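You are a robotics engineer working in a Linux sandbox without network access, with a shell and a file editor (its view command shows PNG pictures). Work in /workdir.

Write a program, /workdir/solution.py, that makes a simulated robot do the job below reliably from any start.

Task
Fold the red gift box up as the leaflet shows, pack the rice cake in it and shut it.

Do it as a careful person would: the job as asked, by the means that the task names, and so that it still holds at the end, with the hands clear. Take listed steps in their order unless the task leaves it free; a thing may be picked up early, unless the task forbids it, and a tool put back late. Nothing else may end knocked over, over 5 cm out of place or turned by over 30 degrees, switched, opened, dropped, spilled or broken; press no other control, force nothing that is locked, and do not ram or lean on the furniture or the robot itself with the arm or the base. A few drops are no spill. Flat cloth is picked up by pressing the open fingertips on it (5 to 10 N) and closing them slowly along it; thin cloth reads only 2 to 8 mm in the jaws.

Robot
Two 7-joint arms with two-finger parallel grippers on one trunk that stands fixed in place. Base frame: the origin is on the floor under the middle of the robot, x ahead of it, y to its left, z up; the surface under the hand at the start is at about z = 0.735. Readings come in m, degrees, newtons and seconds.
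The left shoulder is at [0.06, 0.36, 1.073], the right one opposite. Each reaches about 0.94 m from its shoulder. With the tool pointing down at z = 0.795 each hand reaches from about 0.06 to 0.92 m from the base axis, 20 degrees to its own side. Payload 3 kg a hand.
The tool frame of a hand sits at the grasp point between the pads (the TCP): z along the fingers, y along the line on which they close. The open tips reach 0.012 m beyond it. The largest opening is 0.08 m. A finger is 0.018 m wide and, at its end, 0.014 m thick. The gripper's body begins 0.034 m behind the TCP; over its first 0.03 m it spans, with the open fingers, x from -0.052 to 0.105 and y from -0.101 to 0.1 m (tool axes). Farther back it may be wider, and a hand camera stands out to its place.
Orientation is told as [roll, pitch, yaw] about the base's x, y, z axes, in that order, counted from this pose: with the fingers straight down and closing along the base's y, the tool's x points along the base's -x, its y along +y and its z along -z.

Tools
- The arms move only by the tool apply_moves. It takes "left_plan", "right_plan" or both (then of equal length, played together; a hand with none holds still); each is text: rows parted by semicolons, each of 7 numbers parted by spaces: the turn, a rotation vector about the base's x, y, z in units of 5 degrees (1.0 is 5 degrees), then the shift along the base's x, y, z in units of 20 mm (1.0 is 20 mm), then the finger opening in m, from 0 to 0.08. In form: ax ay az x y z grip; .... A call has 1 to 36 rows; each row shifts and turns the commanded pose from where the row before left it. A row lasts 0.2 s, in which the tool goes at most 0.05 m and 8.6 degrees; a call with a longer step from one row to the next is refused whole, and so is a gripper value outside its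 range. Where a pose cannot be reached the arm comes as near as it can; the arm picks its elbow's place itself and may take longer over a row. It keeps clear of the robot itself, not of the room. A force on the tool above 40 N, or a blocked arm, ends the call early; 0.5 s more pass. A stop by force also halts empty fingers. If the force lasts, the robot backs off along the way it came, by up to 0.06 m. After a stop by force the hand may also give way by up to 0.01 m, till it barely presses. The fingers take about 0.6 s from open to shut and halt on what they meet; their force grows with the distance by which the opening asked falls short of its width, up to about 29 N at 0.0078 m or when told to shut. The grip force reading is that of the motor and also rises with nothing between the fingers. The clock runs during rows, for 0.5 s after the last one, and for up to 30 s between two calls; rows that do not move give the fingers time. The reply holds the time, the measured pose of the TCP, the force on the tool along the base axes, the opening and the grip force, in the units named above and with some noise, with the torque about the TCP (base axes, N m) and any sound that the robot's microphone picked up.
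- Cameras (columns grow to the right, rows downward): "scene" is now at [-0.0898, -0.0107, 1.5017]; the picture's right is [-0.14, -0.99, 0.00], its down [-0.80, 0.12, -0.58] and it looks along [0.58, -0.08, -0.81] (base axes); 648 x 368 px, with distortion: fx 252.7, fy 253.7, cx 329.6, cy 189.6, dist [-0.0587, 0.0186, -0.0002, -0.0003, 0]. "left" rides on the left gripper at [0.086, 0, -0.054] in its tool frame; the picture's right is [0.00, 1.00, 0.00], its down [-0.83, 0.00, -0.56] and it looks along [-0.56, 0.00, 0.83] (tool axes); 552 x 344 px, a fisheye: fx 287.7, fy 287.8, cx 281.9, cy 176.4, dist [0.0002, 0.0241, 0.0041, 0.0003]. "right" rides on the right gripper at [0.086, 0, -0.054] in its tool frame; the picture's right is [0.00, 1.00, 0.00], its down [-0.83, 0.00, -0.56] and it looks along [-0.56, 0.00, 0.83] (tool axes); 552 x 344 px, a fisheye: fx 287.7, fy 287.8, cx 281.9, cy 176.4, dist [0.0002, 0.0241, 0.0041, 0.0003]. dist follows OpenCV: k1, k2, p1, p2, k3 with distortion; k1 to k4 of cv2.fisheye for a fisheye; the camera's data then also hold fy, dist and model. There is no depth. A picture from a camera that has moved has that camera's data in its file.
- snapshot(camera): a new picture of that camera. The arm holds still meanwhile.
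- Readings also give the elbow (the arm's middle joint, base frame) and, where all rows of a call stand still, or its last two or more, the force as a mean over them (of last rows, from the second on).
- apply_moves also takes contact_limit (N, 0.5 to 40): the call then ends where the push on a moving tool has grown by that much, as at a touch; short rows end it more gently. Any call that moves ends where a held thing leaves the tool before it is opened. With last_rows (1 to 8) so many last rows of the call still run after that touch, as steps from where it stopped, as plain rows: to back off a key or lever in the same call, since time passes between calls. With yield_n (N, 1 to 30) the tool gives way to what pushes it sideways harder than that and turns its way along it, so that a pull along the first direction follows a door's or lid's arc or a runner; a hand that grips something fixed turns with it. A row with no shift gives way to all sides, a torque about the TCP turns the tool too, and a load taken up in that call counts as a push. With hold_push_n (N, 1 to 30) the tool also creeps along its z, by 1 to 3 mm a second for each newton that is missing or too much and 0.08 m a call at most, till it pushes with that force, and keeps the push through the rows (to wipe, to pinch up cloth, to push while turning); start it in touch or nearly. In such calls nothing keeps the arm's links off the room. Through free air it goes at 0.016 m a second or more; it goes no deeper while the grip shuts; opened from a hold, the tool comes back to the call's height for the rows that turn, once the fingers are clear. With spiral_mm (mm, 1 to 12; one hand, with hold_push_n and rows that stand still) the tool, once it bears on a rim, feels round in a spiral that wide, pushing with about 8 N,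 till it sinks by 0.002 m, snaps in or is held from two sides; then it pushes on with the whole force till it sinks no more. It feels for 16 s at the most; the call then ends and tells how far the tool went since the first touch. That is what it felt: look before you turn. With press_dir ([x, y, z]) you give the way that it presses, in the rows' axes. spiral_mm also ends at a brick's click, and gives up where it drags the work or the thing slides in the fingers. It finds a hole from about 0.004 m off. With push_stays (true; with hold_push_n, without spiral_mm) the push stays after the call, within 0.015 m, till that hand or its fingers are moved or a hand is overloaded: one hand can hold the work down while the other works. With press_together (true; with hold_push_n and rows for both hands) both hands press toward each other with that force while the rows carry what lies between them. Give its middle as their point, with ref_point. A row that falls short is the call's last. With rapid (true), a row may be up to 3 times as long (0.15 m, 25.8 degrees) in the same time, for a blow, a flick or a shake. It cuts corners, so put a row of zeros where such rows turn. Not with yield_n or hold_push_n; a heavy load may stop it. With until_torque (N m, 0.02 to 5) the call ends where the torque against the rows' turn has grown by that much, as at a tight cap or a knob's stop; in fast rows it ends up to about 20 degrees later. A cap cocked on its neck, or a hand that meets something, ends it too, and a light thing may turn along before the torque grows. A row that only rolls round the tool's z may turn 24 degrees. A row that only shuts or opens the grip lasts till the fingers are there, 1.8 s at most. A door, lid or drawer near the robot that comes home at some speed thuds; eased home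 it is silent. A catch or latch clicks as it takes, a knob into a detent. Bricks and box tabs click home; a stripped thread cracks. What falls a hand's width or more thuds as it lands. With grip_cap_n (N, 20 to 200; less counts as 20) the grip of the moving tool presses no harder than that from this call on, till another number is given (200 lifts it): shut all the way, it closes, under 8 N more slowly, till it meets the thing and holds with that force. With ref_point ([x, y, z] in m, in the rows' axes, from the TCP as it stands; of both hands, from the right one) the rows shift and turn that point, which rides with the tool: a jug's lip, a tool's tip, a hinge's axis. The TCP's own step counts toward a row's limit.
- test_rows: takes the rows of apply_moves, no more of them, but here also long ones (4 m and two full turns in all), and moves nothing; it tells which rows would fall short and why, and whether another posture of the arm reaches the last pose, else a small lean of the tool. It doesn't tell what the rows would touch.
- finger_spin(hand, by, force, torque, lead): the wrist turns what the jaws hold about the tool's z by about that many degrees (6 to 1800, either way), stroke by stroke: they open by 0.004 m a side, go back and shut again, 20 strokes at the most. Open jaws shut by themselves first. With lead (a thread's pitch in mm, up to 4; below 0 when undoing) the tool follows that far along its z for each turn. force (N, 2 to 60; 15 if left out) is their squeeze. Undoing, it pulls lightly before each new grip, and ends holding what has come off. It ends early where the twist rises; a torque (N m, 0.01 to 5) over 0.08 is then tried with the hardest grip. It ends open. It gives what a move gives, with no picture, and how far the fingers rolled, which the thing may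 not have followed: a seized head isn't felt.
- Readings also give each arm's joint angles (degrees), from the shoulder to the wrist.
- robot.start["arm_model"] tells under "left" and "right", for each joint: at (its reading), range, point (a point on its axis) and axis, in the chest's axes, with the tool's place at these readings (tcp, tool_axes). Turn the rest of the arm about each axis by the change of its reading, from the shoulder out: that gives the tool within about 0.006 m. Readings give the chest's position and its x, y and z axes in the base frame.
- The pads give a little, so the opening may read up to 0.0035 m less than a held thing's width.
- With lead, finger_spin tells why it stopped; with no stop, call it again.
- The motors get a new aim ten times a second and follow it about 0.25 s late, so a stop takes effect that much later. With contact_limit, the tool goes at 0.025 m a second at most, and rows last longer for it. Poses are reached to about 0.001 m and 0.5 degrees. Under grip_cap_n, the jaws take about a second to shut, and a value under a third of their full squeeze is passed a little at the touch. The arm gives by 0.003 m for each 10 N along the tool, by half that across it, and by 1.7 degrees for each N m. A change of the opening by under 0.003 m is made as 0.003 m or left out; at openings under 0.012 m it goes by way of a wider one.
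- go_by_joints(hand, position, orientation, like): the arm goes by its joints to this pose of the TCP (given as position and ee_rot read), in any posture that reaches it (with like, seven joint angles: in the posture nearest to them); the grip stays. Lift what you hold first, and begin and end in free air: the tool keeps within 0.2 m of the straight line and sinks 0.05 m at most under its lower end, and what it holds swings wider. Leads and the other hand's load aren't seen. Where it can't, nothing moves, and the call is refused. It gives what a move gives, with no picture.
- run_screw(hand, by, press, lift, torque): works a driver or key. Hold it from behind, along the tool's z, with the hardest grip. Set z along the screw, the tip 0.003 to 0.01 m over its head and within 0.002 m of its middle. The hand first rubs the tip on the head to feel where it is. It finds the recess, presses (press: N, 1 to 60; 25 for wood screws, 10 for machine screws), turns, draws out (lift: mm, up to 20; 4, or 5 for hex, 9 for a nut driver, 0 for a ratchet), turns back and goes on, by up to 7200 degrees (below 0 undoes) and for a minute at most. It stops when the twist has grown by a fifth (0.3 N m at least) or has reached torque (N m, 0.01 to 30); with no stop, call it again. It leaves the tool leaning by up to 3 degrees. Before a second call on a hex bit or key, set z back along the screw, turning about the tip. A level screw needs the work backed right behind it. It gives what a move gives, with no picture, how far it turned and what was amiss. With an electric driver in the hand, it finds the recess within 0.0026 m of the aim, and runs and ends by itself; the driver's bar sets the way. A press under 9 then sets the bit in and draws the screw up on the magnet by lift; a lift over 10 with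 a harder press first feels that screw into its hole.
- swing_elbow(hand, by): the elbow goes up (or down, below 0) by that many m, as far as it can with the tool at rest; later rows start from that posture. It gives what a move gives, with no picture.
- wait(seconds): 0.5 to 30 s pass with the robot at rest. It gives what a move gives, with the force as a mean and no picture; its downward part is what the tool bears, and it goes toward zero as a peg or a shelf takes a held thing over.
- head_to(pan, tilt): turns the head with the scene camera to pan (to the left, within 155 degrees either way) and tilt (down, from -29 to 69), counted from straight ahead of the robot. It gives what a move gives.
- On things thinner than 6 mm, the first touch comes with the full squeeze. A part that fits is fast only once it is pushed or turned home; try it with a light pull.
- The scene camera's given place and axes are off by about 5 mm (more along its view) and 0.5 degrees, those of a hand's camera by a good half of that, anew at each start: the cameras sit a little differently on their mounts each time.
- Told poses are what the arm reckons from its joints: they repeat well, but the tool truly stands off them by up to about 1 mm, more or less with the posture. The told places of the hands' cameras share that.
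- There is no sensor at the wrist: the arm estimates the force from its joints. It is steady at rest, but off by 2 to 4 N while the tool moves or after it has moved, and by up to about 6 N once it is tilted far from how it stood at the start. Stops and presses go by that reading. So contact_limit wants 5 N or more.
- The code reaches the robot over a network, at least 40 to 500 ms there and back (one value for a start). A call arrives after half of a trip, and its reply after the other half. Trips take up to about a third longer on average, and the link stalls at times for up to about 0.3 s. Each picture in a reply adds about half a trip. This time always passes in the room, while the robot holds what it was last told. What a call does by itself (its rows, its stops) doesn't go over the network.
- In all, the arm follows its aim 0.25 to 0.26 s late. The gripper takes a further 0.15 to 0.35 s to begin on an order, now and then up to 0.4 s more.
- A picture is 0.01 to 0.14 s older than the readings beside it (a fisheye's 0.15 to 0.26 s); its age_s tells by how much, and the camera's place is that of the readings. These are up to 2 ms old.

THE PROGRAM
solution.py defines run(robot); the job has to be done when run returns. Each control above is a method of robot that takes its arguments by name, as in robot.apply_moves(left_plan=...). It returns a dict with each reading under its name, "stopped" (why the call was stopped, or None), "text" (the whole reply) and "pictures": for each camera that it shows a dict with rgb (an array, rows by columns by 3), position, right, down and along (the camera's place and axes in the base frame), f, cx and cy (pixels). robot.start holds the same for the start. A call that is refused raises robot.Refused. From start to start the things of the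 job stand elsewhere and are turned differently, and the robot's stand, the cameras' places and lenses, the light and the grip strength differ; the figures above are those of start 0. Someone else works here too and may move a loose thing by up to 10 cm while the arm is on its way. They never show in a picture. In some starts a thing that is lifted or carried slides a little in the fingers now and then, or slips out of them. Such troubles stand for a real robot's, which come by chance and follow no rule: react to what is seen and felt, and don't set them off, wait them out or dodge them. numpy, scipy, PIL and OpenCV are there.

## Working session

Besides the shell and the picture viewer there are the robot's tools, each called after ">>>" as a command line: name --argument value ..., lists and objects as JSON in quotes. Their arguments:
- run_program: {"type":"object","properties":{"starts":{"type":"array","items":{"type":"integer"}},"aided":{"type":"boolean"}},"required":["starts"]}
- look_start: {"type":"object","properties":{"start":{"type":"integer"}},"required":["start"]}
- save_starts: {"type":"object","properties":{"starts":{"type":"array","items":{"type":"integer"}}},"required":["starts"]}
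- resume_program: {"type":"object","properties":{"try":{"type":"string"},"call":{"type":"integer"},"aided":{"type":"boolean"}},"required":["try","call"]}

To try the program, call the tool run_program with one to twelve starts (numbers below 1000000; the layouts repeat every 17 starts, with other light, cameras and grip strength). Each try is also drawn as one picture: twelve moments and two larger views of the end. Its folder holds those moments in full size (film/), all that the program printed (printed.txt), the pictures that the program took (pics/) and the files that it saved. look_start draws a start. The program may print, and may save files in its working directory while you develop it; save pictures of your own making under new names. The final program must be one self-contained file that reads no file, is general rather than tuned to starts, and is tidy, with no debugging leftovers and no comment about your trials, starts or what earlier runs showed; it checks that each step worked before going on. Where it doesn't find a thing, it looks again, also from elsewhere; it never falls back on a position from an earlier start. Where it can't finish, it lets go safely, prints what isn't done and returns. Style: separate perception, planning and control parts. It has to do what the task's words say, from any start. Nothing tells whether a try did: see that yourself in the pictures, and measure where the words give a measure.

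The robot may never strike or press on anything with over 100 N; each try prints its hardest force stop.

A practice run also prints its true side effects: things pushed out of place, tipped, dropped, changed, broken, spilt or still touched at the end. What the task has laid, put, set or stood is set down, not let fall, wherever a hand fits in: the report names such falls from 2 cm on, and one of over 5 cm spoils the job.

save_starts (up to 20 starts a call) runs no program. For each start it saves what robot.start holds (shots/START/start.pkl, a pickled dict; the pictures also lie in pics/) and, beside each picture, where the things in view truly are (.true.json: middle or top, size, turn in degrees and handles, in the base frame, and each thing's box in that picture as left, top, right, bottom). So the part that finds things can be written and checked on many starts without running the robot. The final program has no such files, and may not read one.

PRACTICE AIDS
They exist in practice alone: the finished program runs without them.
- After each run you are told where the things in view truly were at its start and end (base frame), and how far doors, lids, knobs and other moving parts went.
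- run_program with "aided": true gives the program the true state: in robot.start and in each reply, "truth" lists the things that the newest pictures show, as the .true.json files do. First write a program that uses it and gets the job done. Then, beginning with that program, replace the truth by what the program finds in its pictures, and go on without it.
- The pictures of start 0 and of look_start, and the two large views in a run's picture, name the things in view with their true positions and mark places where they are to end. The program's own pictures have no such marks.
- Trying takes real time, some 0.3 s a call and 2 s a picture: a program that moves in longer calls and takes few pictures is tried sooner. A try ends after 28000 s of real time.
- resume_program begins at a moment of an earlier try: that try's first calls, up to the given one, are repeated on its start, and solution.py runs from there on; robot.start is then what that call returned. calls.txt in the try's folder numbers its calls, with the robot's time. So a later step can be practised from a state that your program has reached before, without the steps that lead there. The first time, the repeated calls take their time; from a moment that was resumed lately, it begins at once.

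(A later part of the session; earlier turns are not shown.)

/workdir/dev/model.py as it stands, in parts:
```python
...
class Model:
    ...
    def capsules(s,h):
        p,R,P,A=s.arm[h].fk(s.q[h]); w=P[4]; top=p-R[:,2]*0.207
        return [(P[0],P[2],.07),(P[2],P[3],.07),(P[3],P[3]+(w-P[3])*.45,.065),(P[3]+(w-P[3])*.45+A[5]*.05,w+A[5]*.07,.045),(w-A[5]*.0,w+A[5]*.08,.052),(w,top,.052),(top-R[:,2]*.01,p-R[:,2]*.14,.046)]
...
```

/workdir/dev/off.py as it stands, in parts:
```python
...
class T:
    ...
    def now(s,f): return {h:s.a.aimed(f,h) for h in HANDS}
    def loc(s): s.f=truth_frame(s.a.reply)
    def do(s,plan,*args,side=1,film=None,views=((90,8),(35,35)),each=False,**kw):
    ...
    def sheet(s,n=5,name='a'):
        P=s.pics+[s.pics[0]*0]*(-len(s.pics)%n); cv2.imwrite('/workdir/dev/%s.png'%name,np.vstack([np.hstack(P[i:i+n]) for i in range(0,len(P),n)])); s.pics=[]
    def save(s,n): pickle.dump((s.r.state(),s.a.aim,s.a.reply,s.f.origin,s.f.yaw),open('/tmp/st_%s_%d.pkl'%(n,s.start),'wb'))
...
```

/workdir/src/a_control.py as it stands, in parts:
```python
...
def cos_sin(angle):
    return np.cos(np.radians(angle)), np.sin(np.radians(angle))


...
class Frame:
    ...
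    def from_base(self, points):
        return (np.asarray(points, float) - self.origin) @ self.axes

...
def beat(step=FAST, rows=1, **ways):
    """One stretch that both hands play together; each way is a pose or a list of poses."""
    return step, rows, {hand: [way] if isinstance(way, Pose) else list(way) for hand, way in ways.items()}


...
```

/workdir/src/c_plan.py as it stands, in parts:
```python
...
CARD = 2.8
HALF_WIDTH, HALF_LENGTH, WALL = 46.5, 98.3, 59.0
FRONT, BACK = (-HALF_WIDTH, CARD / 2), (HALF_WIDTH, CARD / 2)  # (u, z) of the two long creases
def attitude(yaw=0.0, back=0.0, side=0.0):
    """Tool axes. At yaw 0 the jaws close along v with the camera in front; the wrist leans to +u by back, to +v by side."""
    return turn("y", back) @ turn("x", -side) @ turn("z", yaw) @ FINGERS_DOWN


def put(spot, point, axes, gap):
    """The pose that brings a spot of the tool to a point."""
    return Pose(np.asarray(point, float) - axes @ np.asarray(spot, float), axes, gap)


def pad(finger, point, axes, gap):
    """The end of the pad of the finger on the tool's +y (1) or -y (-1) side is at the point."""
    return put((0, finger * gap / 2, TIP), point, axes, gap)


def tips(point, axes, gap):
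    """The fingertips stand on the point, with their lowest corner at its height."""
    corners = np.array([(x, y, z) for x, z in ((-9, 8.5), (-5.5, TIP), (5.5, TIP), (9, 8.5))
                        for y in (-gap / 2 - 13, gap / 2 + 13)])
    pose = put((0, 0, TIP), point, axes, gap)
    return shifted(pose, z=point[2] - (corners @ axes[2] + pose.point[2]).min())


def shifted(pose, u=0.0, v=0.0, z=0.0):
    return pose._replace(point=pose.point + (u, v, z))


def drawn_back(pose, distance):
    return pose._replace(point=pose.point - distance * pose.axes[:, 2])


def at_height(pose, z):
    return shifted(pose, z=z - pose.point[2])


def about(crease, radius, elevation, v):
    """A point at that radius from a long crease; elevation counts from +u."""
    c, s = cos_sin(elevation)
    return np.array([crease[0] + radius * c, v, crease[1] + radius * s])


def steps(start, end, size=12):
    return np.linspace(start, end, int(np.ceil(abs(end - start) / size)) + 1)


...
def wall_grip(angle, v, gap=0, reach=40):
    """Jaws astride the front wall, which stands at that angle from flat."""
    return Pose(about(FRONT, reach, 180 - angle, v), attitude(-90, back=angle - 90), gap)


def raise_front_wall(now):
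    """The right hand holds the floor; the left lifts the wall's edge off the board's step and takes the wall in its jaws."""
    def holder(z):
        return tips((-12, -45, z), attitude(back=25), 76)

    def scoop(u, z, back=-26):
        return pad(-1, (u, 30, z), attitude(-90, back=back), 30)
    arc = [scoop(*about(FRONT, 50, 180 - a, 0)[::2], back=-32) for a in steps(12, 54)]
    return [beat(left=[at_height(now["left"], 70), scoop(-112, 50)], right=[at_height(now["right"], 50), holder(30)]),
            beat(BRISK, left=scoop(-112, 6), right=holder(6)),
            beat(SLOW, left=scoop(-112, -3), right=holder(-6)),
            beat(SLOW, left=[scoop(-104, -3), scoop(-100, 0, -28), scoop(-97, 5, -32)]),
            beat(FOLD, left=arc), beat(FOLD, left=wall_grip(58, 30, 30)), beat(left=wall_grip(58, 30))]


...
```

```bash
cd /workdir; python3 -c "
import mujoco; print(mujoco.__version__); print([x for x in dir(mujoco.mjtEnableBit) if x.startswith('mj')]); print([x for x in dir(mujoco.mjtDisableBit) if x.startswith('mj')])"
cat > dev/o1.py <<'EOF'
exec(open('/workdir/dev/off.py').read())
t=T(1,verbose=False)
t.do(slide_forward,40); t.loc()
t.do(raise_front_wall)
r=t.r
for h in HANDS:
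    print(h,np.degrees(r.q[h]),[ (np.round(a*1000),np.round(b*1000)) for a,b,c in r.capsules(h)][2:])
for k in range(r.d.ncon):
    a,b=r.gn[r.d.contact.geom1[k]],r.gn[r.d.contact.geom2[k]]
    if 'Ltip' in a+b: print(a,b,t.f.from_base(r.d.contact.pos[k]*1000),r.d.contact.dist[k]*1000)
EOF
time python3 dev/o1.py; grep -h "q\[" runs/011*/printed.txt | head -5 | cut -c1-400; cat dev/kin.py
```

```text
3.10.0
['mjENBL_DIAGEXACT', 'mjENBL_ENERGY', 'mjENBL_FWDINV', 'mjENBL_INVDISCRETE', 'mjENBL_OVERRIDE', 'mjENBL_SLEEP', 'mjNENABLE']
['mjDSBL_ACTUATION', 'mjDSBL_AUTORESET', 'mjDSBL_CLAMPCTRL', 'mjDSBL_CONSTRAINT', 'mjDSBL_CONTACT', 'mjDSBL_DAMPER', 'mjDSBL_EQUALITY', 'mjDSBL_EULERDAMP', 'mjDSBL_FILTERPARENT', 'mjDSBL_FRICTIONLOSS', 'mjDSBL_GRAVITY', 'mjDSBL_ISLAND', 'mjDSBL_LIMIT', 'mjDSBL_MIDPHASE', 'mjDSBL_MULTICCD', 'mjDSBL_NATIVECCD', 'mjDSBL_REFSAFE', 'mjDSBL_SENSOR', 'mjDSBL_SPRING', 'mjDSBL_WARMSTART', 'mjNDISABLE']
left [ 71.  25. -11. 136. -84.  23.  51.] [(array([ 143.,  169., 1325.]), array([ 199.,   95., 1175.])), (array([ 225.,   56., 1191.]), array([ 304.,  -51., 1015.])), (array([267.,   4., 991.]), array([ 309.,  -59., 1018.])), (array([267.,   4., 991.]), array([208., -51., 955.])), (array([203., -51., 963.]), array([244., -52., 898.]))]
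right [ 29.  25.   3. 140.  20.  38.  15.] [(array([ 240., -255., 1324.]), array([ 307., -209., 1167.])), (array([ 296., -160., 1173.]), array([372., -85., 983.])), (array([ 388., -152.,  975.]), array([370., -75., 984.])), (array([ 388., -152.,  975.]), array([ 465., -131.,  939.])), (array([ 469., -131.,  948.]), array([ 437., -130.,  878.]))]
F Ltip+ [-59.  35.  27.] -0.5070552127076641
F Ltip+ [-60.  38.  28.] -0.5070552127076641
F Ltip- [-71.  21.  41.] -0.5639396309145328
F Ltip- [-71.  39.  41.] -0.5639396309145328
import numpy as np, pickle
from scipy.spatial.transform import Rotation as Rot
D=pickle.load(open('/workdir/shots/1/start.pkl','rb'))
CH=np.array(D['chest position'])
class Arm:
    def __init__(s,h):
        m=D['arm_model'][h]; s.h=h
        s.at=np.radians(m['at']); s.rng=np.radians(m['range']); s.pt=np.array(m['point'])+CH
        s.ax=np.array(m['axis']); s.ax/=np.linalg.norm(s.ax,axis=1)[:,None]
        s.tcp=np.array(m['tcp'])+CH; s.Rt=np.array(m['tool_axes']).T
    def fk(s,q):
        R=np.eye(3);t=np.zeros(3);P=[];A=[]
        for i in range(7):
            P.append(R@s.pt[i]+t);A.append(R@s.ax[i])
            a=s.ax[i];d=q[i]-s.at[i];K=np.array([[0,-a[2],a[1]],[a[2],0,-a[0]],[-a[1],a[0],0]])
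            Ri=np.eye(3)+np.sin(d)*K+(1-np.cos(d))*K@K
            t=R@(s.pt[i]-Ri@s.pt[i])+t;R=R@Ri
        return R@s.tcp+t,R@s.Rt,np.array(P),np.array(A)
    def ik(s,p,R,q,it=60):
        q=q.copy()
        for _ in range(it):
            pp,RR,P,A=s.fk(q)
            e=np.r_[p-pp,0.3*Rot.from_matrix(R@RR.T).as_rotvec()]
            if np.linalg.norm(e)<1e-5: break
            J=np.vstack([np.cross(A,pp-P).T,0.3*A.T])
            dq=J.T@np.linalg.solve(J@J.T+1e-5*np.eye(6),e)
            q=np.clip(q+dq*min(1,0.2/np.abs(dq).max()),s.rng[:,0],s.rng[:,1])
        return q,np.linalg.norm(e)
if __name__=='__main__':
    np.set_printoptions(precision=0,suppress=True,linewidth=200)
    R0=np.diag([-1.,1,-1]);a=Arm('right')
    ry=lambda d:Rot.from_euler('y',d,degrees=True).as_matrix()
    rz=lambda d:Rot.from_euler('z',d,degrees=True).as_matrix()
    for p in [(0.33,-0.11,0.76),(0.27,-0.25,0.76),(0.42,-0.2,0.76)]:
        q,_=a.ik(np.array(p),rz(90)@R0,a.at)
        print(p)
        for t in range(0,61,15):
            q,e=a.ik(np.array(p),ry(-t)@rz(90)@R0,q);print('  ',t,np.degrees(q),round(e,4))
real	0m2.796s
user	0m2.879s
sys	0m0.075s
```

```bash
cd /workdir; python3 - <<'EOF'
s=open('src/c_plan.py').read()
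s=s[:s.index('def raise_front_wall')]
s+='''def front_scoop(u, z, back=-26):
    return pad(-1, (u, 5, z), attitude(-90, back=back), 34)


def floor_holder(u, z):
    return tips((u, -88, z), attitude(back=33), 76)


def flap_holder(z):
    return tips((0, -146, z), attitude(90, side=-22), 52)


def scoop_arc(crease, radius, end):
    start = [front_scoop(-104, -3), front_scoop(-100, 0, -28), front_scoop(-97, 5, -32)]
    return start, [front_scoop(*about(crease, radius, 180 - a, 0)[::2], back=-32) for a in steps(600 / radius, end)]


def ease_back_crease(now):
    """With the back wall held down, lifting the front edge off the board's step leaves the lid standing clear of the board."""
    start, arc = scoop_arc(BACK, 142, 42)
    return [beat(left=at_height(now["left"], 70), right=[at_height(now["right"], 60), tips((120, -130, 50), attitude(45, back=15), 76)]),
            beat(left=front_scoop(-112, 40), right=floor_holder(70, 30)),
            beat(BRISK, left=front_scoop(-112, 6), right=floor_holder(70, 6)),
            beat(SLOW, left=front_scoop(-112, -3), right=floor_holder(70, -4)),
            beat(SLOW, left=start), beat(BRISK, left=arc),
            beat(BRISK, left=[shifted(pose, u=-4) for pose in arc[::-1]] + [front_scoop(-112, -3)])]


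def fold_front_wall():
    start, arc = scoop_arc(FRONT, 50, 132)
    return [beat(BRISK, right=[floor_holder(70, 16), floor_holder(12, 16)]), beat(7, right=floor_holder(12, -8)),
            beat(SLOW, left=start), beat(FOLD, left=arc), beat(rows=2),
            beat(BRISK, left=arc[::-1][:7] + [front_scoop(-90, 66, -32)])]


def fold_back_wall(now):
    def pusher(radius, elevation):
        return put((9, 0, TIP), about(BACK, radius, elevation, -15), attitude(back=20), 76)
    arc = [pusher(184, a) for a in steps(14, 140)]
    return [beat(left=tips((-60, 90, 110), attitude(-60, back=-10), 76), right=[floor_holder(12, 60), flap_holder(70)]),
            beat(left=[shifted(pusher(215, 14), u=-60, z=90), shifted(pusher(215, 12), z=50)], right=flap_holder(8)),
            beat(BRISK, left=pusher(215, 12), right=flap_holder(-6)),
            beat(30, left=arc), beat(rows=2),
            beat(left=arc[::-1][:6] + [pusher(225, 72)])]
'''
open('src/c_plan.py','w').write(s)
EOF
cat > dev/o1.py <<'EOF'
exec(open('/workdir/dev/off.py').read())
t=T(1)
t.do(slide_forward,40); t.loc()
t.do(ease_back_crease,each=True); t.do(fold_front_wall,each=True); t.loc(); t.do(fold_back_wall,each=True); t.loc(); t.save('walls')
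EOF
time python3 dev/o1.py
```

```text
slide_forward t=6 d[-40.   0.] y0.0 t0 |  | Ltip-/board=8 Ltip-/lw=2 Rtip+/board=8 Rtip+/rw=2
ease_back_crease.0 t=9 d[0. 0.] y-0.0 t0 |  | 
ease_back_crease.1 t=11 d[0. 0.] y-0.0 t0 |  | 
ease_back_crease.2 t=12 d[0. 0.] y-0.0 t0 |  | 
ease_back_crease.3 t=14 d[0. 0.] y-0.0 t0 |  | B/Rtip+=19 Rtip-/rbe=9
ease_back_crease.4 t=16 d[1. 0.] y-0.3 t4 | B=4 | B/Rtip+=19 F/Ltip-=5 Rtip-/rbe=10
ease_back_crease.5 t=17 d[12.  1.] y-0.5 t41 | F=5 B=41 | B/Rtip+=14 F/Ltip-=4 Rtip-/rbe=12
ease_back_crease.6 t=19 d[1. 1.] y-0.5 t5 | B=5 | B/Rtip+=17 F/Ltip+=1 F/Ltip-=3 Rtip-/rbe=11
fold_front_wall.0 t=21 d[1. 1.] y-0.5 t4 | B=14 | B/Rtip+=8 F/Ltip+=1 Rtip-/rbe=6
fold_front_wall.1 t=22 d[1. 1.] y-0.5 t0 | B=14 | Rtip+/floor=23 Rtip-/ro=31
fold_front_wall.2 t=23 d[1. 1.] y-0.5 t0 | B=14 | Rtip+/floor=23 Rtip-/ro=28 TROUBLE stopped in row 1: force on the tool passed its limit (right hand)
fold_front_wall.3 t=24 d[1. 1.] y-0.6 t0 | B=14 | Rtip+/floor=25 Rtip-/ro=26 TROUBLE stopped in row 1: force on the tool passed its limit (right hand)
fold_front_wall.4 t=25 d[1. 1.] y-0.6 t0 | B=14 | Rtip+/floor=27 Rtip-/ro=19 TROUBLE stopped in row 2: force on the tool passed its limit (right hand)
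fold_front_wall.5 t=28 d[12.  1.] y-3.7 t0 | B=14 | !Lbody/Rbody=0 !arms=-5 F/Ltip-=3 Rtip+/floor=1 Rtip-/ro=4
fold_back_wall.0 t=32 d[2. 0.] y-0.0 t14 | B=14 | 
fold_back_wall.1 t=34 d[ 0. -0.] y0.0 t3 | B=14 | !reachl=29
fold_back_wall.2 t=36 d[-0.  0.] y0.0 t0 | B=14 | !reachl=31 Rtip+/ro=13 Rtip-/ro=13
fold_back_wall.3 t=37 d[-2. -0.] y0.6 t0 | B=14 | Ltip+/T=5 Ltip-/T=18 Rtip+/ro=18 Rtip-/ro=24 TROUBLE stopped in row 1: force on the tool passed its limit (right hand)
fold_back_wall.4 t=38 d[-2. -0.] y0.6 t0 | B=14 | !reachl=15 Ltip-/T=1 Rtip+/ro=15 Rtip-/ro=18
fold_back_wall.5 t=39 d[-13.  -3.] y2.8 t0 | B=16 | Ltip+/T=1 Ltip-/T=31 Rtip+/ro=21 Rtip-/ro=25 TROUBLE stopped in row 1: force on the tool passed its limit (right hand)
real	0m4.935s
user	0m4.867s
sys	0m0.084s
```

```bash
cd /workdir; python3 - <<'EOF'
s=open('src/c_plan.py').read()
s=s[:s.index('def flap_holder')]
s+='''def scoop_arc(crease, radius, end):
    start = [front_scoop(-104, -3), front_scoop(-100, 0, -28), front_scoop(-97, 5, -32)]
    return start, [front_scoop(*about(crease, radius, 180 - a, 0)[::2], back=-32) for a in steps(600 / radius, end)]


def ease_back_crease(now):
    """With the back wall held down, lifting the front edge off the board's step leaves the lid standing clear of the board."""
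    start, arc = scoop_arc(BACK, 142, 42)
    return [beat(left=at_height(now["left"], 70), right=[at_height(now["right"], 60), tips((120, -130, 50), attitude(45, back=15), 76)]),
            beat(left=front_scoop(-112, 40), right=floor_holder(70, 30)),
            beat(BRISK, left=front_scoop(-112, 6), right=floor_holder(70, 6)),
            beat(SLOW, left=front_scoop(-112, -3), right=floor_holder(70, -2)),
            beat(SLOW, left=start), beat(BRISK, left=arc),
            beat(BRISK, left=[shifted(pose, u=-4) for pose in arc[::-1]] + [front_scoop(-112, -3)])]


def fold_front_wall():
    start, arc = scoop_arc(FRONT, 50, 132)
    return [beat(BRISK, right=[floor_holder(70, 16), floor_holder(12, 16)]), beat(7, right=floor_holder(12, -4.5)),
            beat(SLOW, left=start), beat(FOLD, left=arc), beat(rows=2),
            beat(BRISK, left=arc[::-1][:7] + [front_scoop(-90, 66, -32)])]


def fold_back_wall():
    def holder(z):
        return tips((-4, 146, z), attitude(-90, side=22), 52)

    def pusher(radius, elevation):
        return put((9, 0, TIP), about(BACK, radius, elevation, 15), attitude(back=20), 76)
    arc = [pusher(184, a) for a in steps(14, 140)]
    return [beat(left=[shifted(holder(90), u=-60, v=-30), holder(40)]), beat(BRISK, left=holder(6)), beat(SLOW, left=holder(-2)),
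            beat(right=[floor_holder(12, 30), shifted(pusher(215, 14), u=-90, v=-60, z=60), shifted(pusher(215, 12), z=45)]),
            beat(BRISK, right=pusher(215, 12)),
            beat(30, right=arc), beat(rows=2),
            beat(right=arc[::-1][:6] + [pusher(225, 72)])]
'''
open('src/c_plan.py','w').write(s)
EOF
cat > dev/o1.py <<'EOF'
exec(open('/workdir/dev/off.py').read())
t=T(1)
t.do(slide_forward,40); t.loc()
t.do(ease_back_crease); t.do(fold_front_wall,film=[12,22]); t.loc(); t.do(fold_back_wall,film=[20,27,34,42,47,60]); t.loc(); t.save('walls'); t.sheet(4)
EOF
time python3 dev/o1.py
```

```text
slide_forward t=6 d[-40.   0.] y0.0 t0 |  | Ltip-/board=8 Ltip-/lw=2 Rtip+/board=8 Rtip+/rw=2
ease_back_crease t=15 d[2. 1.] y-0.7 t5 | B=5 | B/Rtip+=14 F/Ltip+=1 F/Ltip-=4 Rtip-/rbe=8
fold_front_wall t=21 d[9. 2.] y-3.6 t0 | F=60 B=12 | !Lshank+/Rbody=0 !arms=-6 B/Rtip+=5 F/Ltip+=1 F/Ltip-=9 Rtip+/floor=20 Rtip-/rbe=3 Rtip-/ro=16
fold_back_wall t=32 d[-1.  0.] y-0.2 t0 | F=59 B=13 | Ltip+/lo=9 Ltip-/lo=8 Rtip+/T=0 Rtip+/floor=19 Rtip-/T=1 Rtip-/ro=12
real	0m5.752s
user	0m5.744s
sys	0m0.106s
```

View /workdir/dev/a.png

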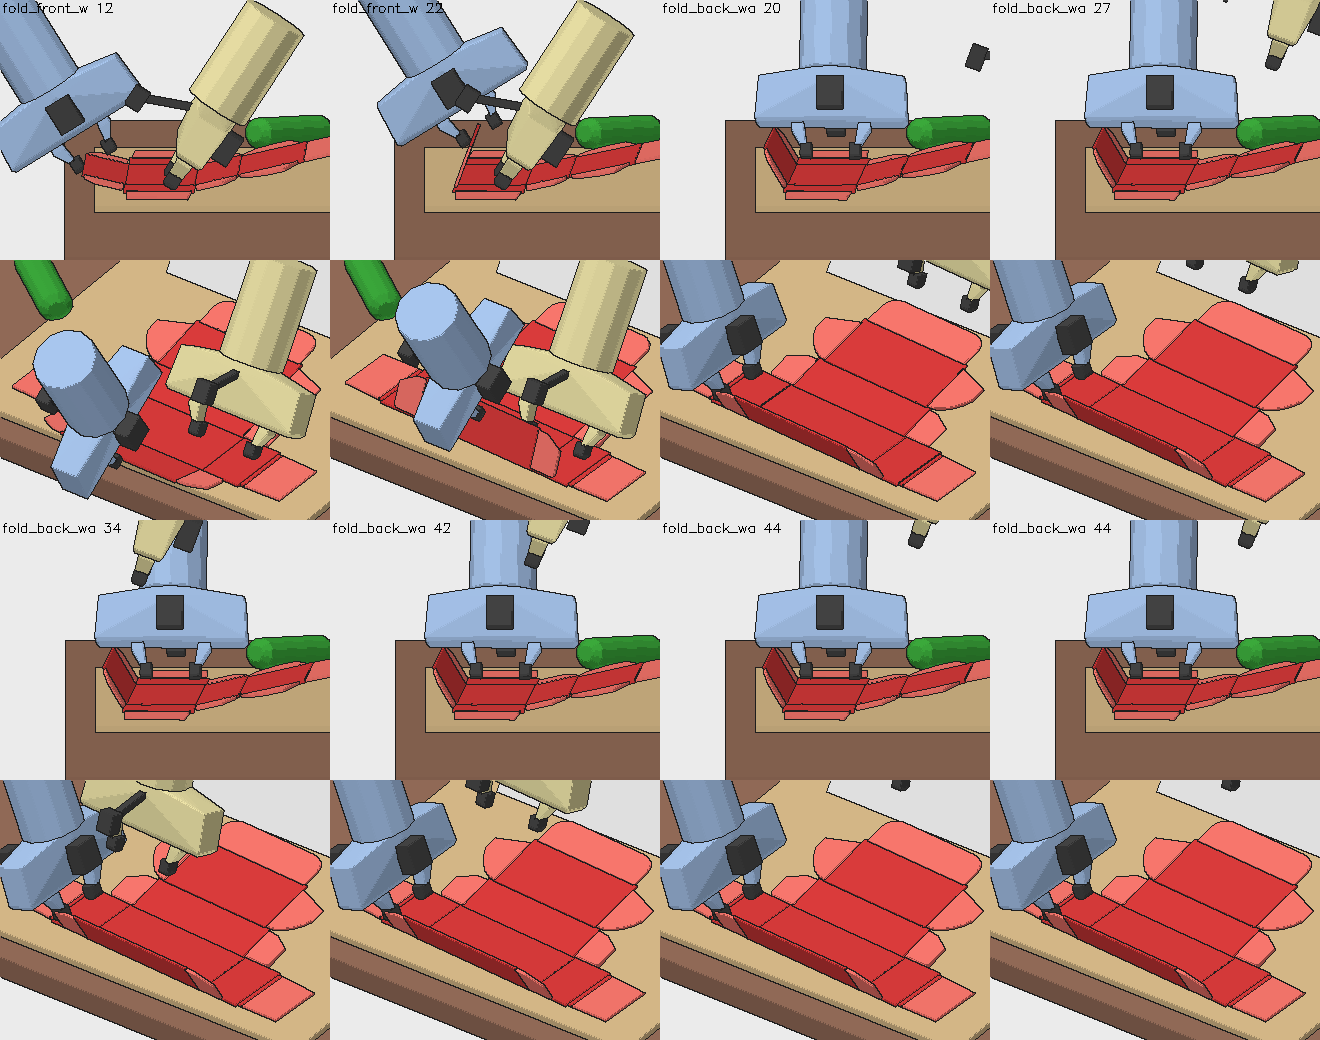

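```bash
cd /workdir; python3 - <<'EOF'
s=open('src/c_plan.py').read()
s=s.replace("pad(-1, (u, 5, z), attitude(-90, back=back), 34)","pad(-1, (u, 12, z), attitude(-90, back=back), 24)")
s=s[:s.index('def fold_back_wall')]
s+='''def fold_back_wall():
    def holder(z):
        return tips((-4, 146, z), attitude(-90, side=22), 52)

    def pusher(radius, elevation):
        return put((9, 0, TIP), about(BACK, radius, elevation, 15), attitude(back=22), 76)
    arc = [pusher(192, 6)] + [pusher(182, a) for a in steps(14, 140)]
    return [beat(left=[shifted(holder(90), u=-60, v=-30), holder(40)]), beat(BRISK, left=holder(6)), beat(SLOW, left=holder(-2)),
            beat(right=[floor_holder(12, 30), shifted(pusher(212, 14), u=-90, v=-60, z=50), shifted(pusher(212, 12), z=35)]),
            beat(BRISK, right=pusher(212, 4)),
            beat(FOLD, right=arc[:2]), beat(30, right=arc[2:]), beat(rows=2),
            beat(right=arc[::-1][:6] + [pusher(228, 72)])]


def take_front_wall(now, angle, v):
    grip = wall_grip(angle, v, 30, reach=32)
    return [beat(left=[at_height(now["left"], 100), drawn_back(grip, 70)], right=tips((60, -220, 200), attitude(), 76)),
            beat(BRISK, left=grip), beat(left=grip._replace(gap=0))]


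def ear_point(end, wall, fold, along, up):
    """A point of the right ear of the front (-1) or back (1) wall: along from its hinge, up from the wall's foot."""
    (cw, sw), (cf, sf) = cos_sin(wall), cos_sin(fold)
    return np.array([end * (HALF_WIDTH + up * cw - along * sf * sw), -95 - along * cf, CARD / 2 + up * sw + along * sf * cw])


def fold_ear(end, wall, slant):
    """The pad of the outer finger meets the ear's free edge aslant and sweeps it round."""
    def pusher(fold, along):
        return pad(-1, ear_point(end, wall, fold, along, 20), attitude(end * slant), 30)
    c, s = cos_sin(slant)
    start = shifted(pusher(0, 40), u=end * (8 * s + 4), v=-8 * c)
    arc = [pusher(fold, np.interp(fold, (20, 70), (40, 30))) for fold in steps(0, 120, 15)]
    return [beat(right=at_height(start, 95)), beat(BRISK, right=start), beat(FOLD, right=arc), beat(),
            beat(BRISK, right=arc[::-1][:5] + [shifted(arc[3], u=end * 4, v=-4)]), beat(right=at_height(arc[3], 95))]
'''
open('src/c_plan.py','w').write(s)
EOF
cat > dev/o1.py <<'EOF'
exec(open('/workdir/dev/off.py').read())
t=T(1)
t.do(slide_forward,40); t.loc()
t.do(ease_back_crease); t.do(fold_front_wall); t.loc(); t.do(fold_back_wall,film=[27,38]); t.loc(); t.save('walls')
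t.do(take_front_wall,62,60,film=1); t.loc(); t.save('grip')
V=((90,8),(60,50))
t.do(fold_ear,1,64,45,film=[9,13,17],views=V);t.do(fold_ear,-1,62,35,film=[15,22],views=V)
t.sheet(4)
EOF
time python3 dev/o1.py
```

```text
slide_forward t=6 d[-40.   0.] y0.0 t0 |  | Ltip-/board=8 Ltip-/lw=2 Rtip+/board=8 Rtip+/rw=2
ease_back_crease t=15 d[2. 1.] y-0.8 t3 | B=3 | B/Rtip+=14 F/Ltip+=1 F/Ltip-=4 Rtip-/rbe=8
fold_front_wall t=21 d[10.  3.] y-4.1 t0 | F=59 B=12 | !arms=-1 B/Rtip+=5 F/Ltip+=1 F/Ltip-=9 Rtip+/floor=19 Rtip-/rbe=3 Rtip-/ro=16
fold_back_wall t=33 d[-5. -1.] y-1.5 t0 | F=58 B=60 Lid=4 lw=-12 | Lblack/lw=8 Ltip+/lo=20 Ltip-/lo=12 Rblack/leaf=31 Rshank+/T=2 Rshank-/T=2 Rtip+/T=3 Rtip+/floor=19 Rtip-/ro=14 rbe/ro=0
take_front_wall t=36 d[-1.  0.] y-0.1 t1 | F=62 B=59 Lid=3 lw=-12 | F/Ltip+=28 F/Ltip-=32 Ltip+/lo=1 Ltip-/lo=0
fold_ear t=42 d[-3.  2.] y-0.1 t4 | F=59 B=59 Lid=4 lw=-12 | F/Lbody=44 F/Ltip+=55 F/Ltip-=54 Rblack/rw=1 Rbody/rw=1 Rtip-/rbe=17
fold_ear t=48 d[-2.  4.] y-0.0 t4 | F=58 B=60 Lid=4 lw=-12 | !Lblack/Rcam=6 !q4r=1 F/Lbody=42 F/Ltip+=57 F/Ltip-=62 Rtip-/rfe=6
real	0m11.519s
user	0m11.509s
sys	0m0.070s
```

View /workdir/dev/a.png

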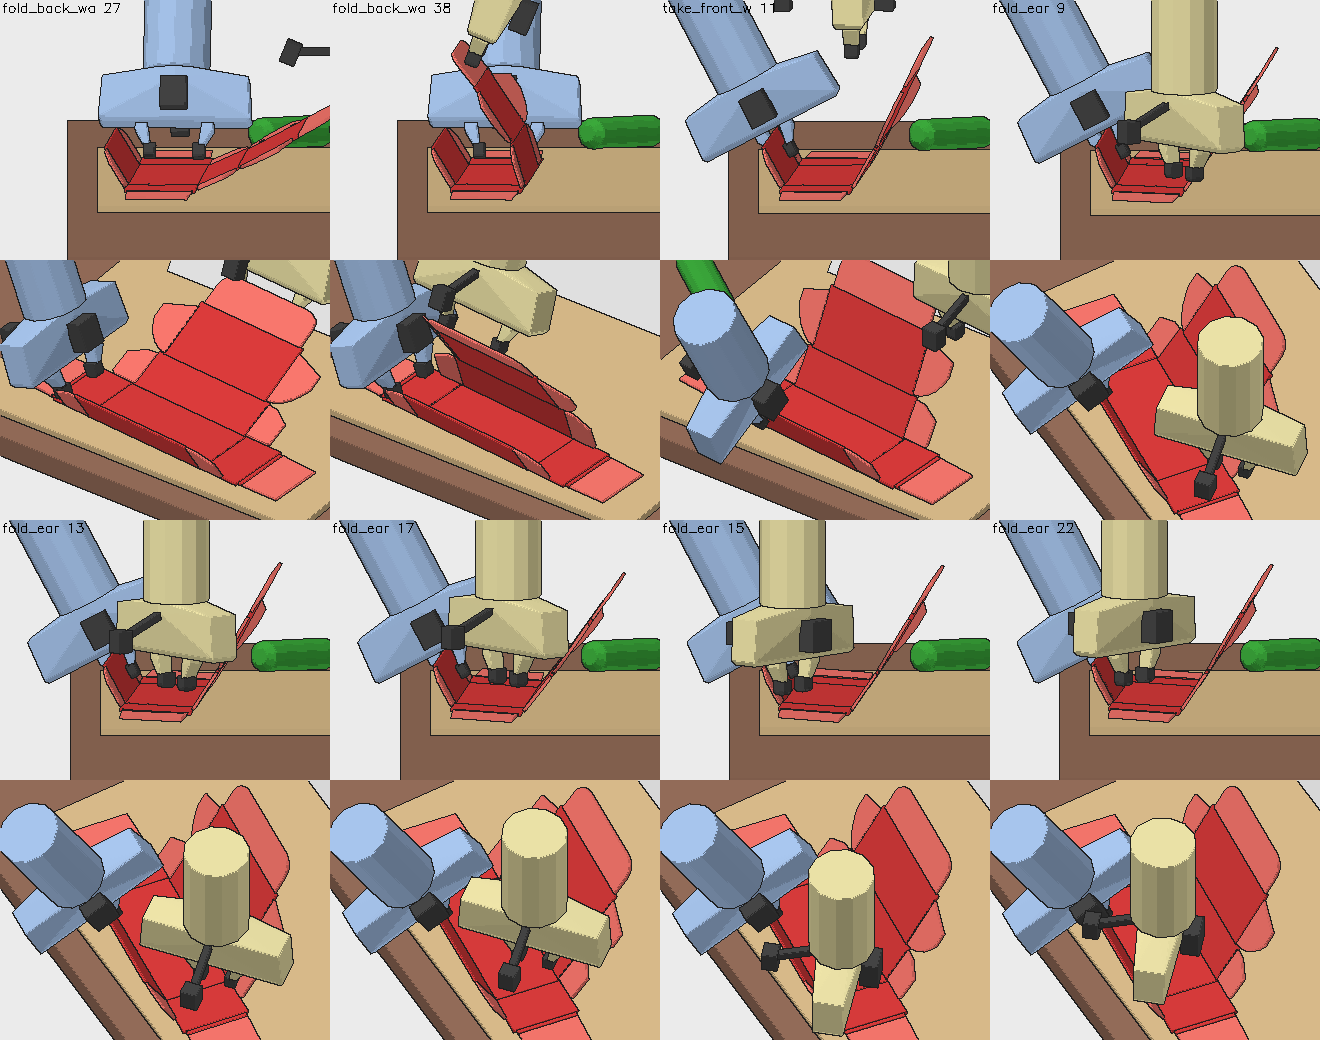

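```bash
cd /workdir; for r in 011 012 013; do echo == $r; sed -e 's/ e\[[^]]*\]//g' -e 's/ q\[[^]]*\]//g' runs/${r}_*/printed.txt | cut -c1-210 | head -28; done; cat dev/e12.py | head -40
```

```text
== 011
1 a t=15.8 | l p[ 6.4 36.3 24.7] r0.2 F[ 1.   1.  -0.3] g54.7/0 | r p[-75.2 -36.5  34.3] r0.2 F[ 1.4 -1.1  1.8] g79.9/0 # box[0. 0. 1.] y-91 t0
2 pressL t=17.4 | l p[ 5.9 36.8 17.7] r0.2 F[-4.7  5.7 22. ] g54.7/0 | r p[-75.1 -36.7  20.9] r0.2 F[ 2.6  0.6 -0.8] g79.9/0 # box[0. 0. 1.] y-91 t0
3 push t=19.1 | l p[ 6.  36.7 17.7] r0.2 F[-3.9  5.2 21.2] g54.7/0 | r p[-70.6 -35.1  20.1] r1.1 F[-5.8 -7.2 10.2] g79.9/0 # box[0. 0. 1.] y-91 t0
4 lift t=21.3 | l p[10.  37.8 17.6] r0.3 F[ 4.3  4.9 18.7] g54.2/0 | r p[-58.9 -34.9  34. ] r0.7 F[-7.2 -4.  -2.6] g79.9/0 # F=11 box[8.9 3.2 1. ] y-88 t0
5 snap right a F=11 box[8.9 3.2 1. ] y-88 t0
6 lift t=23.2 | r p[-46.2 -33.4  39.1] r0.2 F[ 0.6 -2.5  0.9] g79.9/0 # box[9.9 3.2 1. ] y-87 t0
7 back t=24.9 | r p[-49.3 -33.7  28.1] r1.0 F[11.9 -2.4 27. ] g77.8/0 # box[9.9 3.2 1. ] y-87 t0
8 lift t=27.1 | r p[-39.8 -33.5  47.7] r0.2 F[ 0.1 -1.8  0.4] g79.9/0 # box[9.9 3.2 1. ] y-87 t0
9 back t=29.1 | r p[-50.8 -34.4  28.8] r0.7 F[11.1 -0.5 18.3] g78.7/0 # box[9.9 3.2 1. ] y-87 t0
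10 lift t=31.8 | r p[-31.  -33.9  54. ] r0.2 F[ 1.9 -1.3  1. ] g79.9/0 # box[9.9 3.2 1. ] y-87 t0
11 back t=33.8 | r p[-50.  -34.   35.6] r0.2 F[2.2 0.3 2. ] g79.9/0 # box[9.9 3.2 1. ] y-87 t0
12 lift t=36.5 | r p[-20.3 -33.6  58.5] r0.2 F[ 0.9 -2.2  0.3] g79.9/0 # box[9.9 3.2 1. ] y-87 t0
13 back t=38.5 | r p[-43.3 -33.   45.3] r0.2 F[ 1.2 -2.2  0.7] g79.9/0 # box[9.9 3.2 1. ] y-87 t0
14 lift t=41.1 | r p[-10.  -33.6  60.5] r0.2 F[ 1.3 -0.7  0.7] g79.9/0 # box[9.9 3.2 1. ] y-87 t0
15 back t=43.2 | r p[-35.4 -33.1  53. ] r0.2 F[1.6 0.3 1.7] g79.9/0 # box[9.9 3.2 1. ] y-87 t0
16 snap right b box[9.9 3.2 1. ] y-87 t0
17 wait t=54.1 | l p[ 9.4 37.3 17.7] r0.3 F[ 3.3  3.8 18.8] g54.0/0 | r p[-35.3 -33.2  53. ] r0.2 F[1.6 0.2 1.5] g79.9/0 # box[9.9 3.2 1. ] y-87 t0
18 snap scene scene box[9.9 3.2 1. ] y-87 t0
== 012
1 a t=3.4 | l p[  0.3 239.7 200.5] r0.4 F[ 0.2  0.3 -0.1] g36.0/0 | r p[   0.4 -239.1  199.8] r0.1 F[ 3.1 -0.  -0.1] g36.0/0 # box[0. 0. 1.] y-91 t0
2 snap right None box[0. 0. 1.] y-91 t0
3 snap left None box[0. 0. 1.] y-91 t0
4 a t=5.9 | l p[ -0.  236.   20.8] r0.2 F[-0.7  0.7  0.7] g36.0/0 | r p[  -0.1 -235.2   19.5] r0.1 F[-0.7 -1.9  3.1] g36.0/0 # box[0. 0. 1.] y-91 t0
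5 a t=7.1 | l p[  0.4 235.9  13.1] r0.2 F[0.2 1.2 1.6] g36.0/0 | r p[   0.3 -235.2   12. ] r0.1 F[ 0.7 -1.4  2.4] g36.0/0 # box[0. 0. 1.] y-91 t0
6 push t=8.6 | l p[  1.  230.   13.2] r0.4 F[-2.   3.5  2.6] g36.0/0 | r p[  -0.2 -229.5   12.2] r0.1 F[ 1.3 -5.3  3.3] g36.0/1 # box[0. 0. 1.] y-91 t0
7 lift t=10.2 | l p[  0.2 226.1  25.1] r0.4 F[-0.3 -0.   0.2] g36.0/0 | r p[   0.1 -225.8   23.8] r0.1 F[ 2.7 -2.8  1.5] g36.0/0 # box[-0.  2.  1.] y-91 t0 li=1 lt=1 ri=1 ro=1 rt=1
8 lift t=12.3 | l p[  0.2 216.6  42.9] r0.2 F[-1.   1.1  0.1] g36.0/0 | r p[   0.1 -216.7   42.1] r0.1 F[1.8 1.6 1.3] g36.0/0 # box[-0.  2.  1.] y-91 t0 li=1 lt=1 ri=1 ro=1 rt=1
9 snap left a box[-0.  2.  1.] y-91 t0 li=1 lt=1 ri=1 ro=1 rt=1
10 lift t=14.8 | l p[  0.2 189.6  50.9] r0.3 F[-0.3  1.7  2.7] g36.0/0 | r p[   0.5 -189.6   49.8] r0.1 F[ 3.2 -1.4  2.5] g36.0/0 # box[-0.  2.  1.] y-91 t0 li=1 lt=1 ri=1 ro=1 rt=1
11 back t=16.8 | l p[  0.  215.2  41.1] r0.2 F[-1.1  0.3  0.9] g36.0/0 | r p[   0.  -214.6   40. ] r0.1 F[ 2.1 -1.1  2.2] g36.0/0 # box[-0.  2.  1.] y-91 t0 li=1 lt=1 ri=1 ro=1 rt=1
12 fold t=19.8 | l p[  0.2 159.5  49.5] r0.3 F[ 0.4  1.6 -0.5] g36.0/0 | r p[  -0.2 -159.6   48.5] r0.1 F[ 2.1  0.1 -0.2] g36.0/0 # box[-0.  2.  1.] y-91 t0 li=1 lt=1 ri=1 ro=1 rt=1
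13 back t=22.1 | l p[ -0.2 199.4  49.7] r0.2 F[-0.1  0.1  0.5] g36.0/0 | r p[   0.3 -199.6   48.8] r0.1 F[0.5 0.3 0.8] g36.0/0 # box[-0.  2.  1.] y-91 t0 li=1 lt=1 ri=1 ro=1 rt=1
14 fold t=25.5 | l p[ -0.3 129.9  49.2] r0.3 F[-0.2  1.7  1.4] g36.0/0 | r p[   0.6 -129.8   48.5] r0.1 F[ 1.8 -1.7  0.5] g36.0/0 # box[-0.  2.  1.] y-91 t0 li=1 lt=1 ri=1 ro=1 rt=1
15 back t=28.2 | l p[  0.3 179.8  49.4] r0.3 F[-1.2 -1.4 -0.3] g36.0/0 | r p[   0.6 -179.6   48.4] r0.1 F[ 2.3 -0.8  2.2] g36.0/0 # box[-0.  2.  1.] y-91 t0 li=1 lt=1 ri=1 ro=1 rt=1
16 fold t=31.6 | l p[ -0.  109.9  49.3] r0.3 F[-1.1  1.   0.7] g36.0/0 | r p[   0.1 -109.9   48. ] r0.1 F[ 1.9 -2.1  1. ] g36.0/0 # box[-0.  2.  1.] y-91 t0 li=1 lt=1 ri=1 ro=1 rt=1
17 back t=34.2 | l p[  0.4 159.6  49.6] r0.3 F[-0.7 -0.8  0.4] g36.0/0 | r p[   0.1 -159.9   48.4] r0.1 F[1.1 0.7 2.4] g36.0/0 # box[-0.  2.  1.] y-91 t0 li=1 lt=1 ri=1 ro=1 rt=1
18 fold t=37.5 | l p[-0.2 94.9 49.4] r0.3 F[-0.9  1.4  1.2] g36.0/0 | r p[  1.3 -94.7  48. ] r0.1 F[ 1.6 -1.5  0.4] g36.0/0 # box[-0.  2.  1.] y-91 t0 li=1 lt=1 ri=1 ro=1 rt=1
19 back t=40.3 | l p[  0.1 150.   49.5] r0.2 F[0.4 0.1 0.7] g36.0/0 | r p[   0.4 -149.7   48.6] r0.1 F[0.1 0.  0.6] g36.0/0 # box[-0.  2.  1.] y-91 t0 li=1 lt=1 ri=1 ro=1 rt=1
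20 wait t=61.0 | l p[  0.1 149.8  49.5] r0.2 F[0.2 0.3 0.7] g36.0/0 | r p[   0.4 -149.5   48.6] r0.1 F[0.4 0.  0.4] g36.0/0 # box[-0.  2.  1.] y-91 t0 li=1 lt=1 ri=1 ro=1 rt=1
21 snap scene scene box[-0.  2.  1.] y-91 t0 li=1 lt=1 ri=1 ro=1 rt=1
== 013
1 a t=14.2 | l p[151.2  75.   26. ] r0.2 F[1.1 0.5 2.2] g40.1/0 | r p[-77.4 -27.6  36.8] r0.2 F[ 1.  -3.1  0.4] g79.9/0 # box[0. 0. 1.] y-91 t0
2 pressL t=15.8 | l p[151.1  74.3  17.3] r0.3 F[-1.1  0.2  8.2] g39.8/0 | r p[-78.2 -27.8  24.1] r0.2 F[ 1.2 -2.6  1.7] g79.9/0 # box[1. 0. 2.] y-91 t0
3 push t=18.3 | r p[-70.8 -28.2  32.5] r0.4 F[-4.2 -2.1  0.3] g79.9/0 # B=1 Lid=1 box[4.  0.1 4. ] y-90 t2
4 snap right a B=1 Lid=1 box[4.  0.1 4. ] y-90 t2
5 under t=20.8 | r p[-50.7 -27.5  39. ] r0.2 F[ 0.5 -0.1  0.7] g79.9/0 # B=3 F=0 Lid=4 box[12.1 -6.8 12. ] y-86 t7
6 snap right b B=3 F=0 Lid=4 box[12.1 -6.8 12. ] y-86 t7
7 level t=23.7 | r p[-41.  -27.3  17.3] r0.9 F[-3.1 -1.9  6.3] g79.4/0 # B=3 F=17 box[11.1 -7.8  4. ] y-86 t3 lo=1 ro=1
8 snap right c B=3 F=17 box[11.1 -7.8  4. ] y-86 t3 lo=1 ro=1
9 close t=25.4 | r p[-43.5 -27.7  16.2] r0.6 F[ 1.2 -1.4  2.9] g41.3/4 # B=1 F=34 box[13.2 -9.8  2. ] y-85 t1
10 snap right d B=1 F=34 box[13.2 -9.8  2. ] y-85 t1
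11 close t=28.6 | r p[-51.3 -27.   27.6] r1.4 F[4.2 1.1 2.8] g22.6/39 # B=4 F=38 Lid=1 box[11.2 -9.8  6. ] y-86 t4
12 pinch t=30.4 | r p[-48.9 -27.5  29.8] r1.3 F[-4.3 -1.5  4.3] g22.3/39 # B=5 F=37 Lid=1 box[ 13.2 -10.8   7. ] y-86 t6
13 snap right e B=5 F=37 Lid=1 box[ 13.2 -10.8   7. ] y-86 t6
14 open t=33.3 | r p[-49.8 -27.5  30.1] r2.4 F[ 1.3 -2.6  1.1] g60.5/0 # B=3 F=19 Lid=3 box[ 13.2 -10.8  10. ] y-86 t6
15 pinch t=36.0 | r p[-49.8 -26.7  30.9] r3.3 F[-0.7  2.   3.6] g20.4/41 # B=4 F=39 Lid=1 box[ 12.2 -10.8   7. ] y-86 t5
16 leftaway t=37.6 | l p[150.9 150.6 120.9] r0.2 F[ 0.  -0.1  0.4] g40.1/0 # B=4 F=40 Lid=1 box[ 13.2 -11.8   7. ] y-87 t5 rbe=1 ro=0
17 over t=39.1 | r p[-42.6 -27.8  28.6] r21.0 F[ 0.2 -0.9  4. ] g19.9/41 <<right hand out of reach, approached as far as the arm can: row 4 (row 4: joint 5, 6 at its end (1 is at the shoulder); short by 0.003 m
18 back t=40.9 | r p[-51.5 -28.2  32.1] r20.6 F[ 2.6 -1.3  1.1] g19.7/42 # B=2 F=32 Lid=1 box[ 15.2 -13.7  13. ] y-88 t5 rbe=1 rfe=0 ro=1
19 open t=43.0 | r p[-51.6 -28.1  32.1] r20.6 F[ 2.3 -1.1  0.7] g59.8/0 # B=2 F=26 box[  6.2 -13.9   7. ] y-88 t3 rbe=1 rfe=0
20 wait t=53.6 | l p[150.7 150.  120.6] r0.2 F[0.3 0.5 1.5] g40.1/0 | r p[-51.6 -28.1  32.1] r20.6 F[ 2.6 -1.3  0.8] g59.8/0 # B=2 F=26 box[  6.2 -13.9   7. ] y-88 t3 rbe=1 rfe=0
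21 wait t=84.2 | l p[150.7 150.  120.6] r0.2 F[0.2 0.6 1.4] g40.1/0 | r p[-51.6 -28.1  32.1] r20.6 F[ 2.4 -1.3  0.6] g59.8/0 # B=2 F=26 box[  6.2 -13.9   7. ] y-88 t3 rbe=1 rfe=0
22 snap scene scene B=2 F=26 box[  6.2 -13.9   7. ] y-88 t3 rbe=1 rfe=0
def run(robot):
    x=X(robot); x.joints=True
    x.mv('a',left=((0,240,200),RL,36),right=((0,-240,200),RR,36))
    x.snap('right');x.snap('left')
    x.mv('a',left=((0,236,20),))
    x.mv('a',left=((0,236,12.2),),step=3)
    x.mv('slide',left=((0,150,12.2),),step=5)
    b=[t for t in x.st['truth'] if t['name']=='red gift box'][0]
    x.O[:2]=b['centre'][:2]; x.sync()
    def F(v,z,a): R=rx(a)@RR; return (at(R,(-8.5,0,12),(0,v,z)),R,36)
    Rl=rx(-15)@RL
    x.mv('a',left=[((0,236,50),),((0,60,50),Rl,50),((0,60,25),)],right=[F(-228,100,20),F(-228,50,20),F(-228,10,20)])
    x.mv('press',left=((0,60,9),),right=F(-228,-3,20),step=3)
    x.mv('scoop',right=[F(-221,-3,20),F(-217,-1,22),F(-210,6,26)],step=2)
    x.joints=False
    x.mv('scoop',right=[F(-200,20,26),F(-180,45,20)],step=4)
    x.snap('left','a')
    for p,b in [((-155,65,10),[(-195,25,15)]),((-125,75,5),[(-175,45,10)]),((-95,80,0),[(-160,60,0)]),((-65,78,0),[(-150,70,0)]),((-60,62,0),[(-65,80,0),(-140,70,0)])]:
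        x.mv('push',right=[F(*q) for q in b[::-1]]+[F(*p)],step=6)
        x.snap('left','p%d'%x.n)
        x.mv('back',right=[F(*q) for q in b],step=6)
    x.wait(20)
    x.snap('scene','scene')
```

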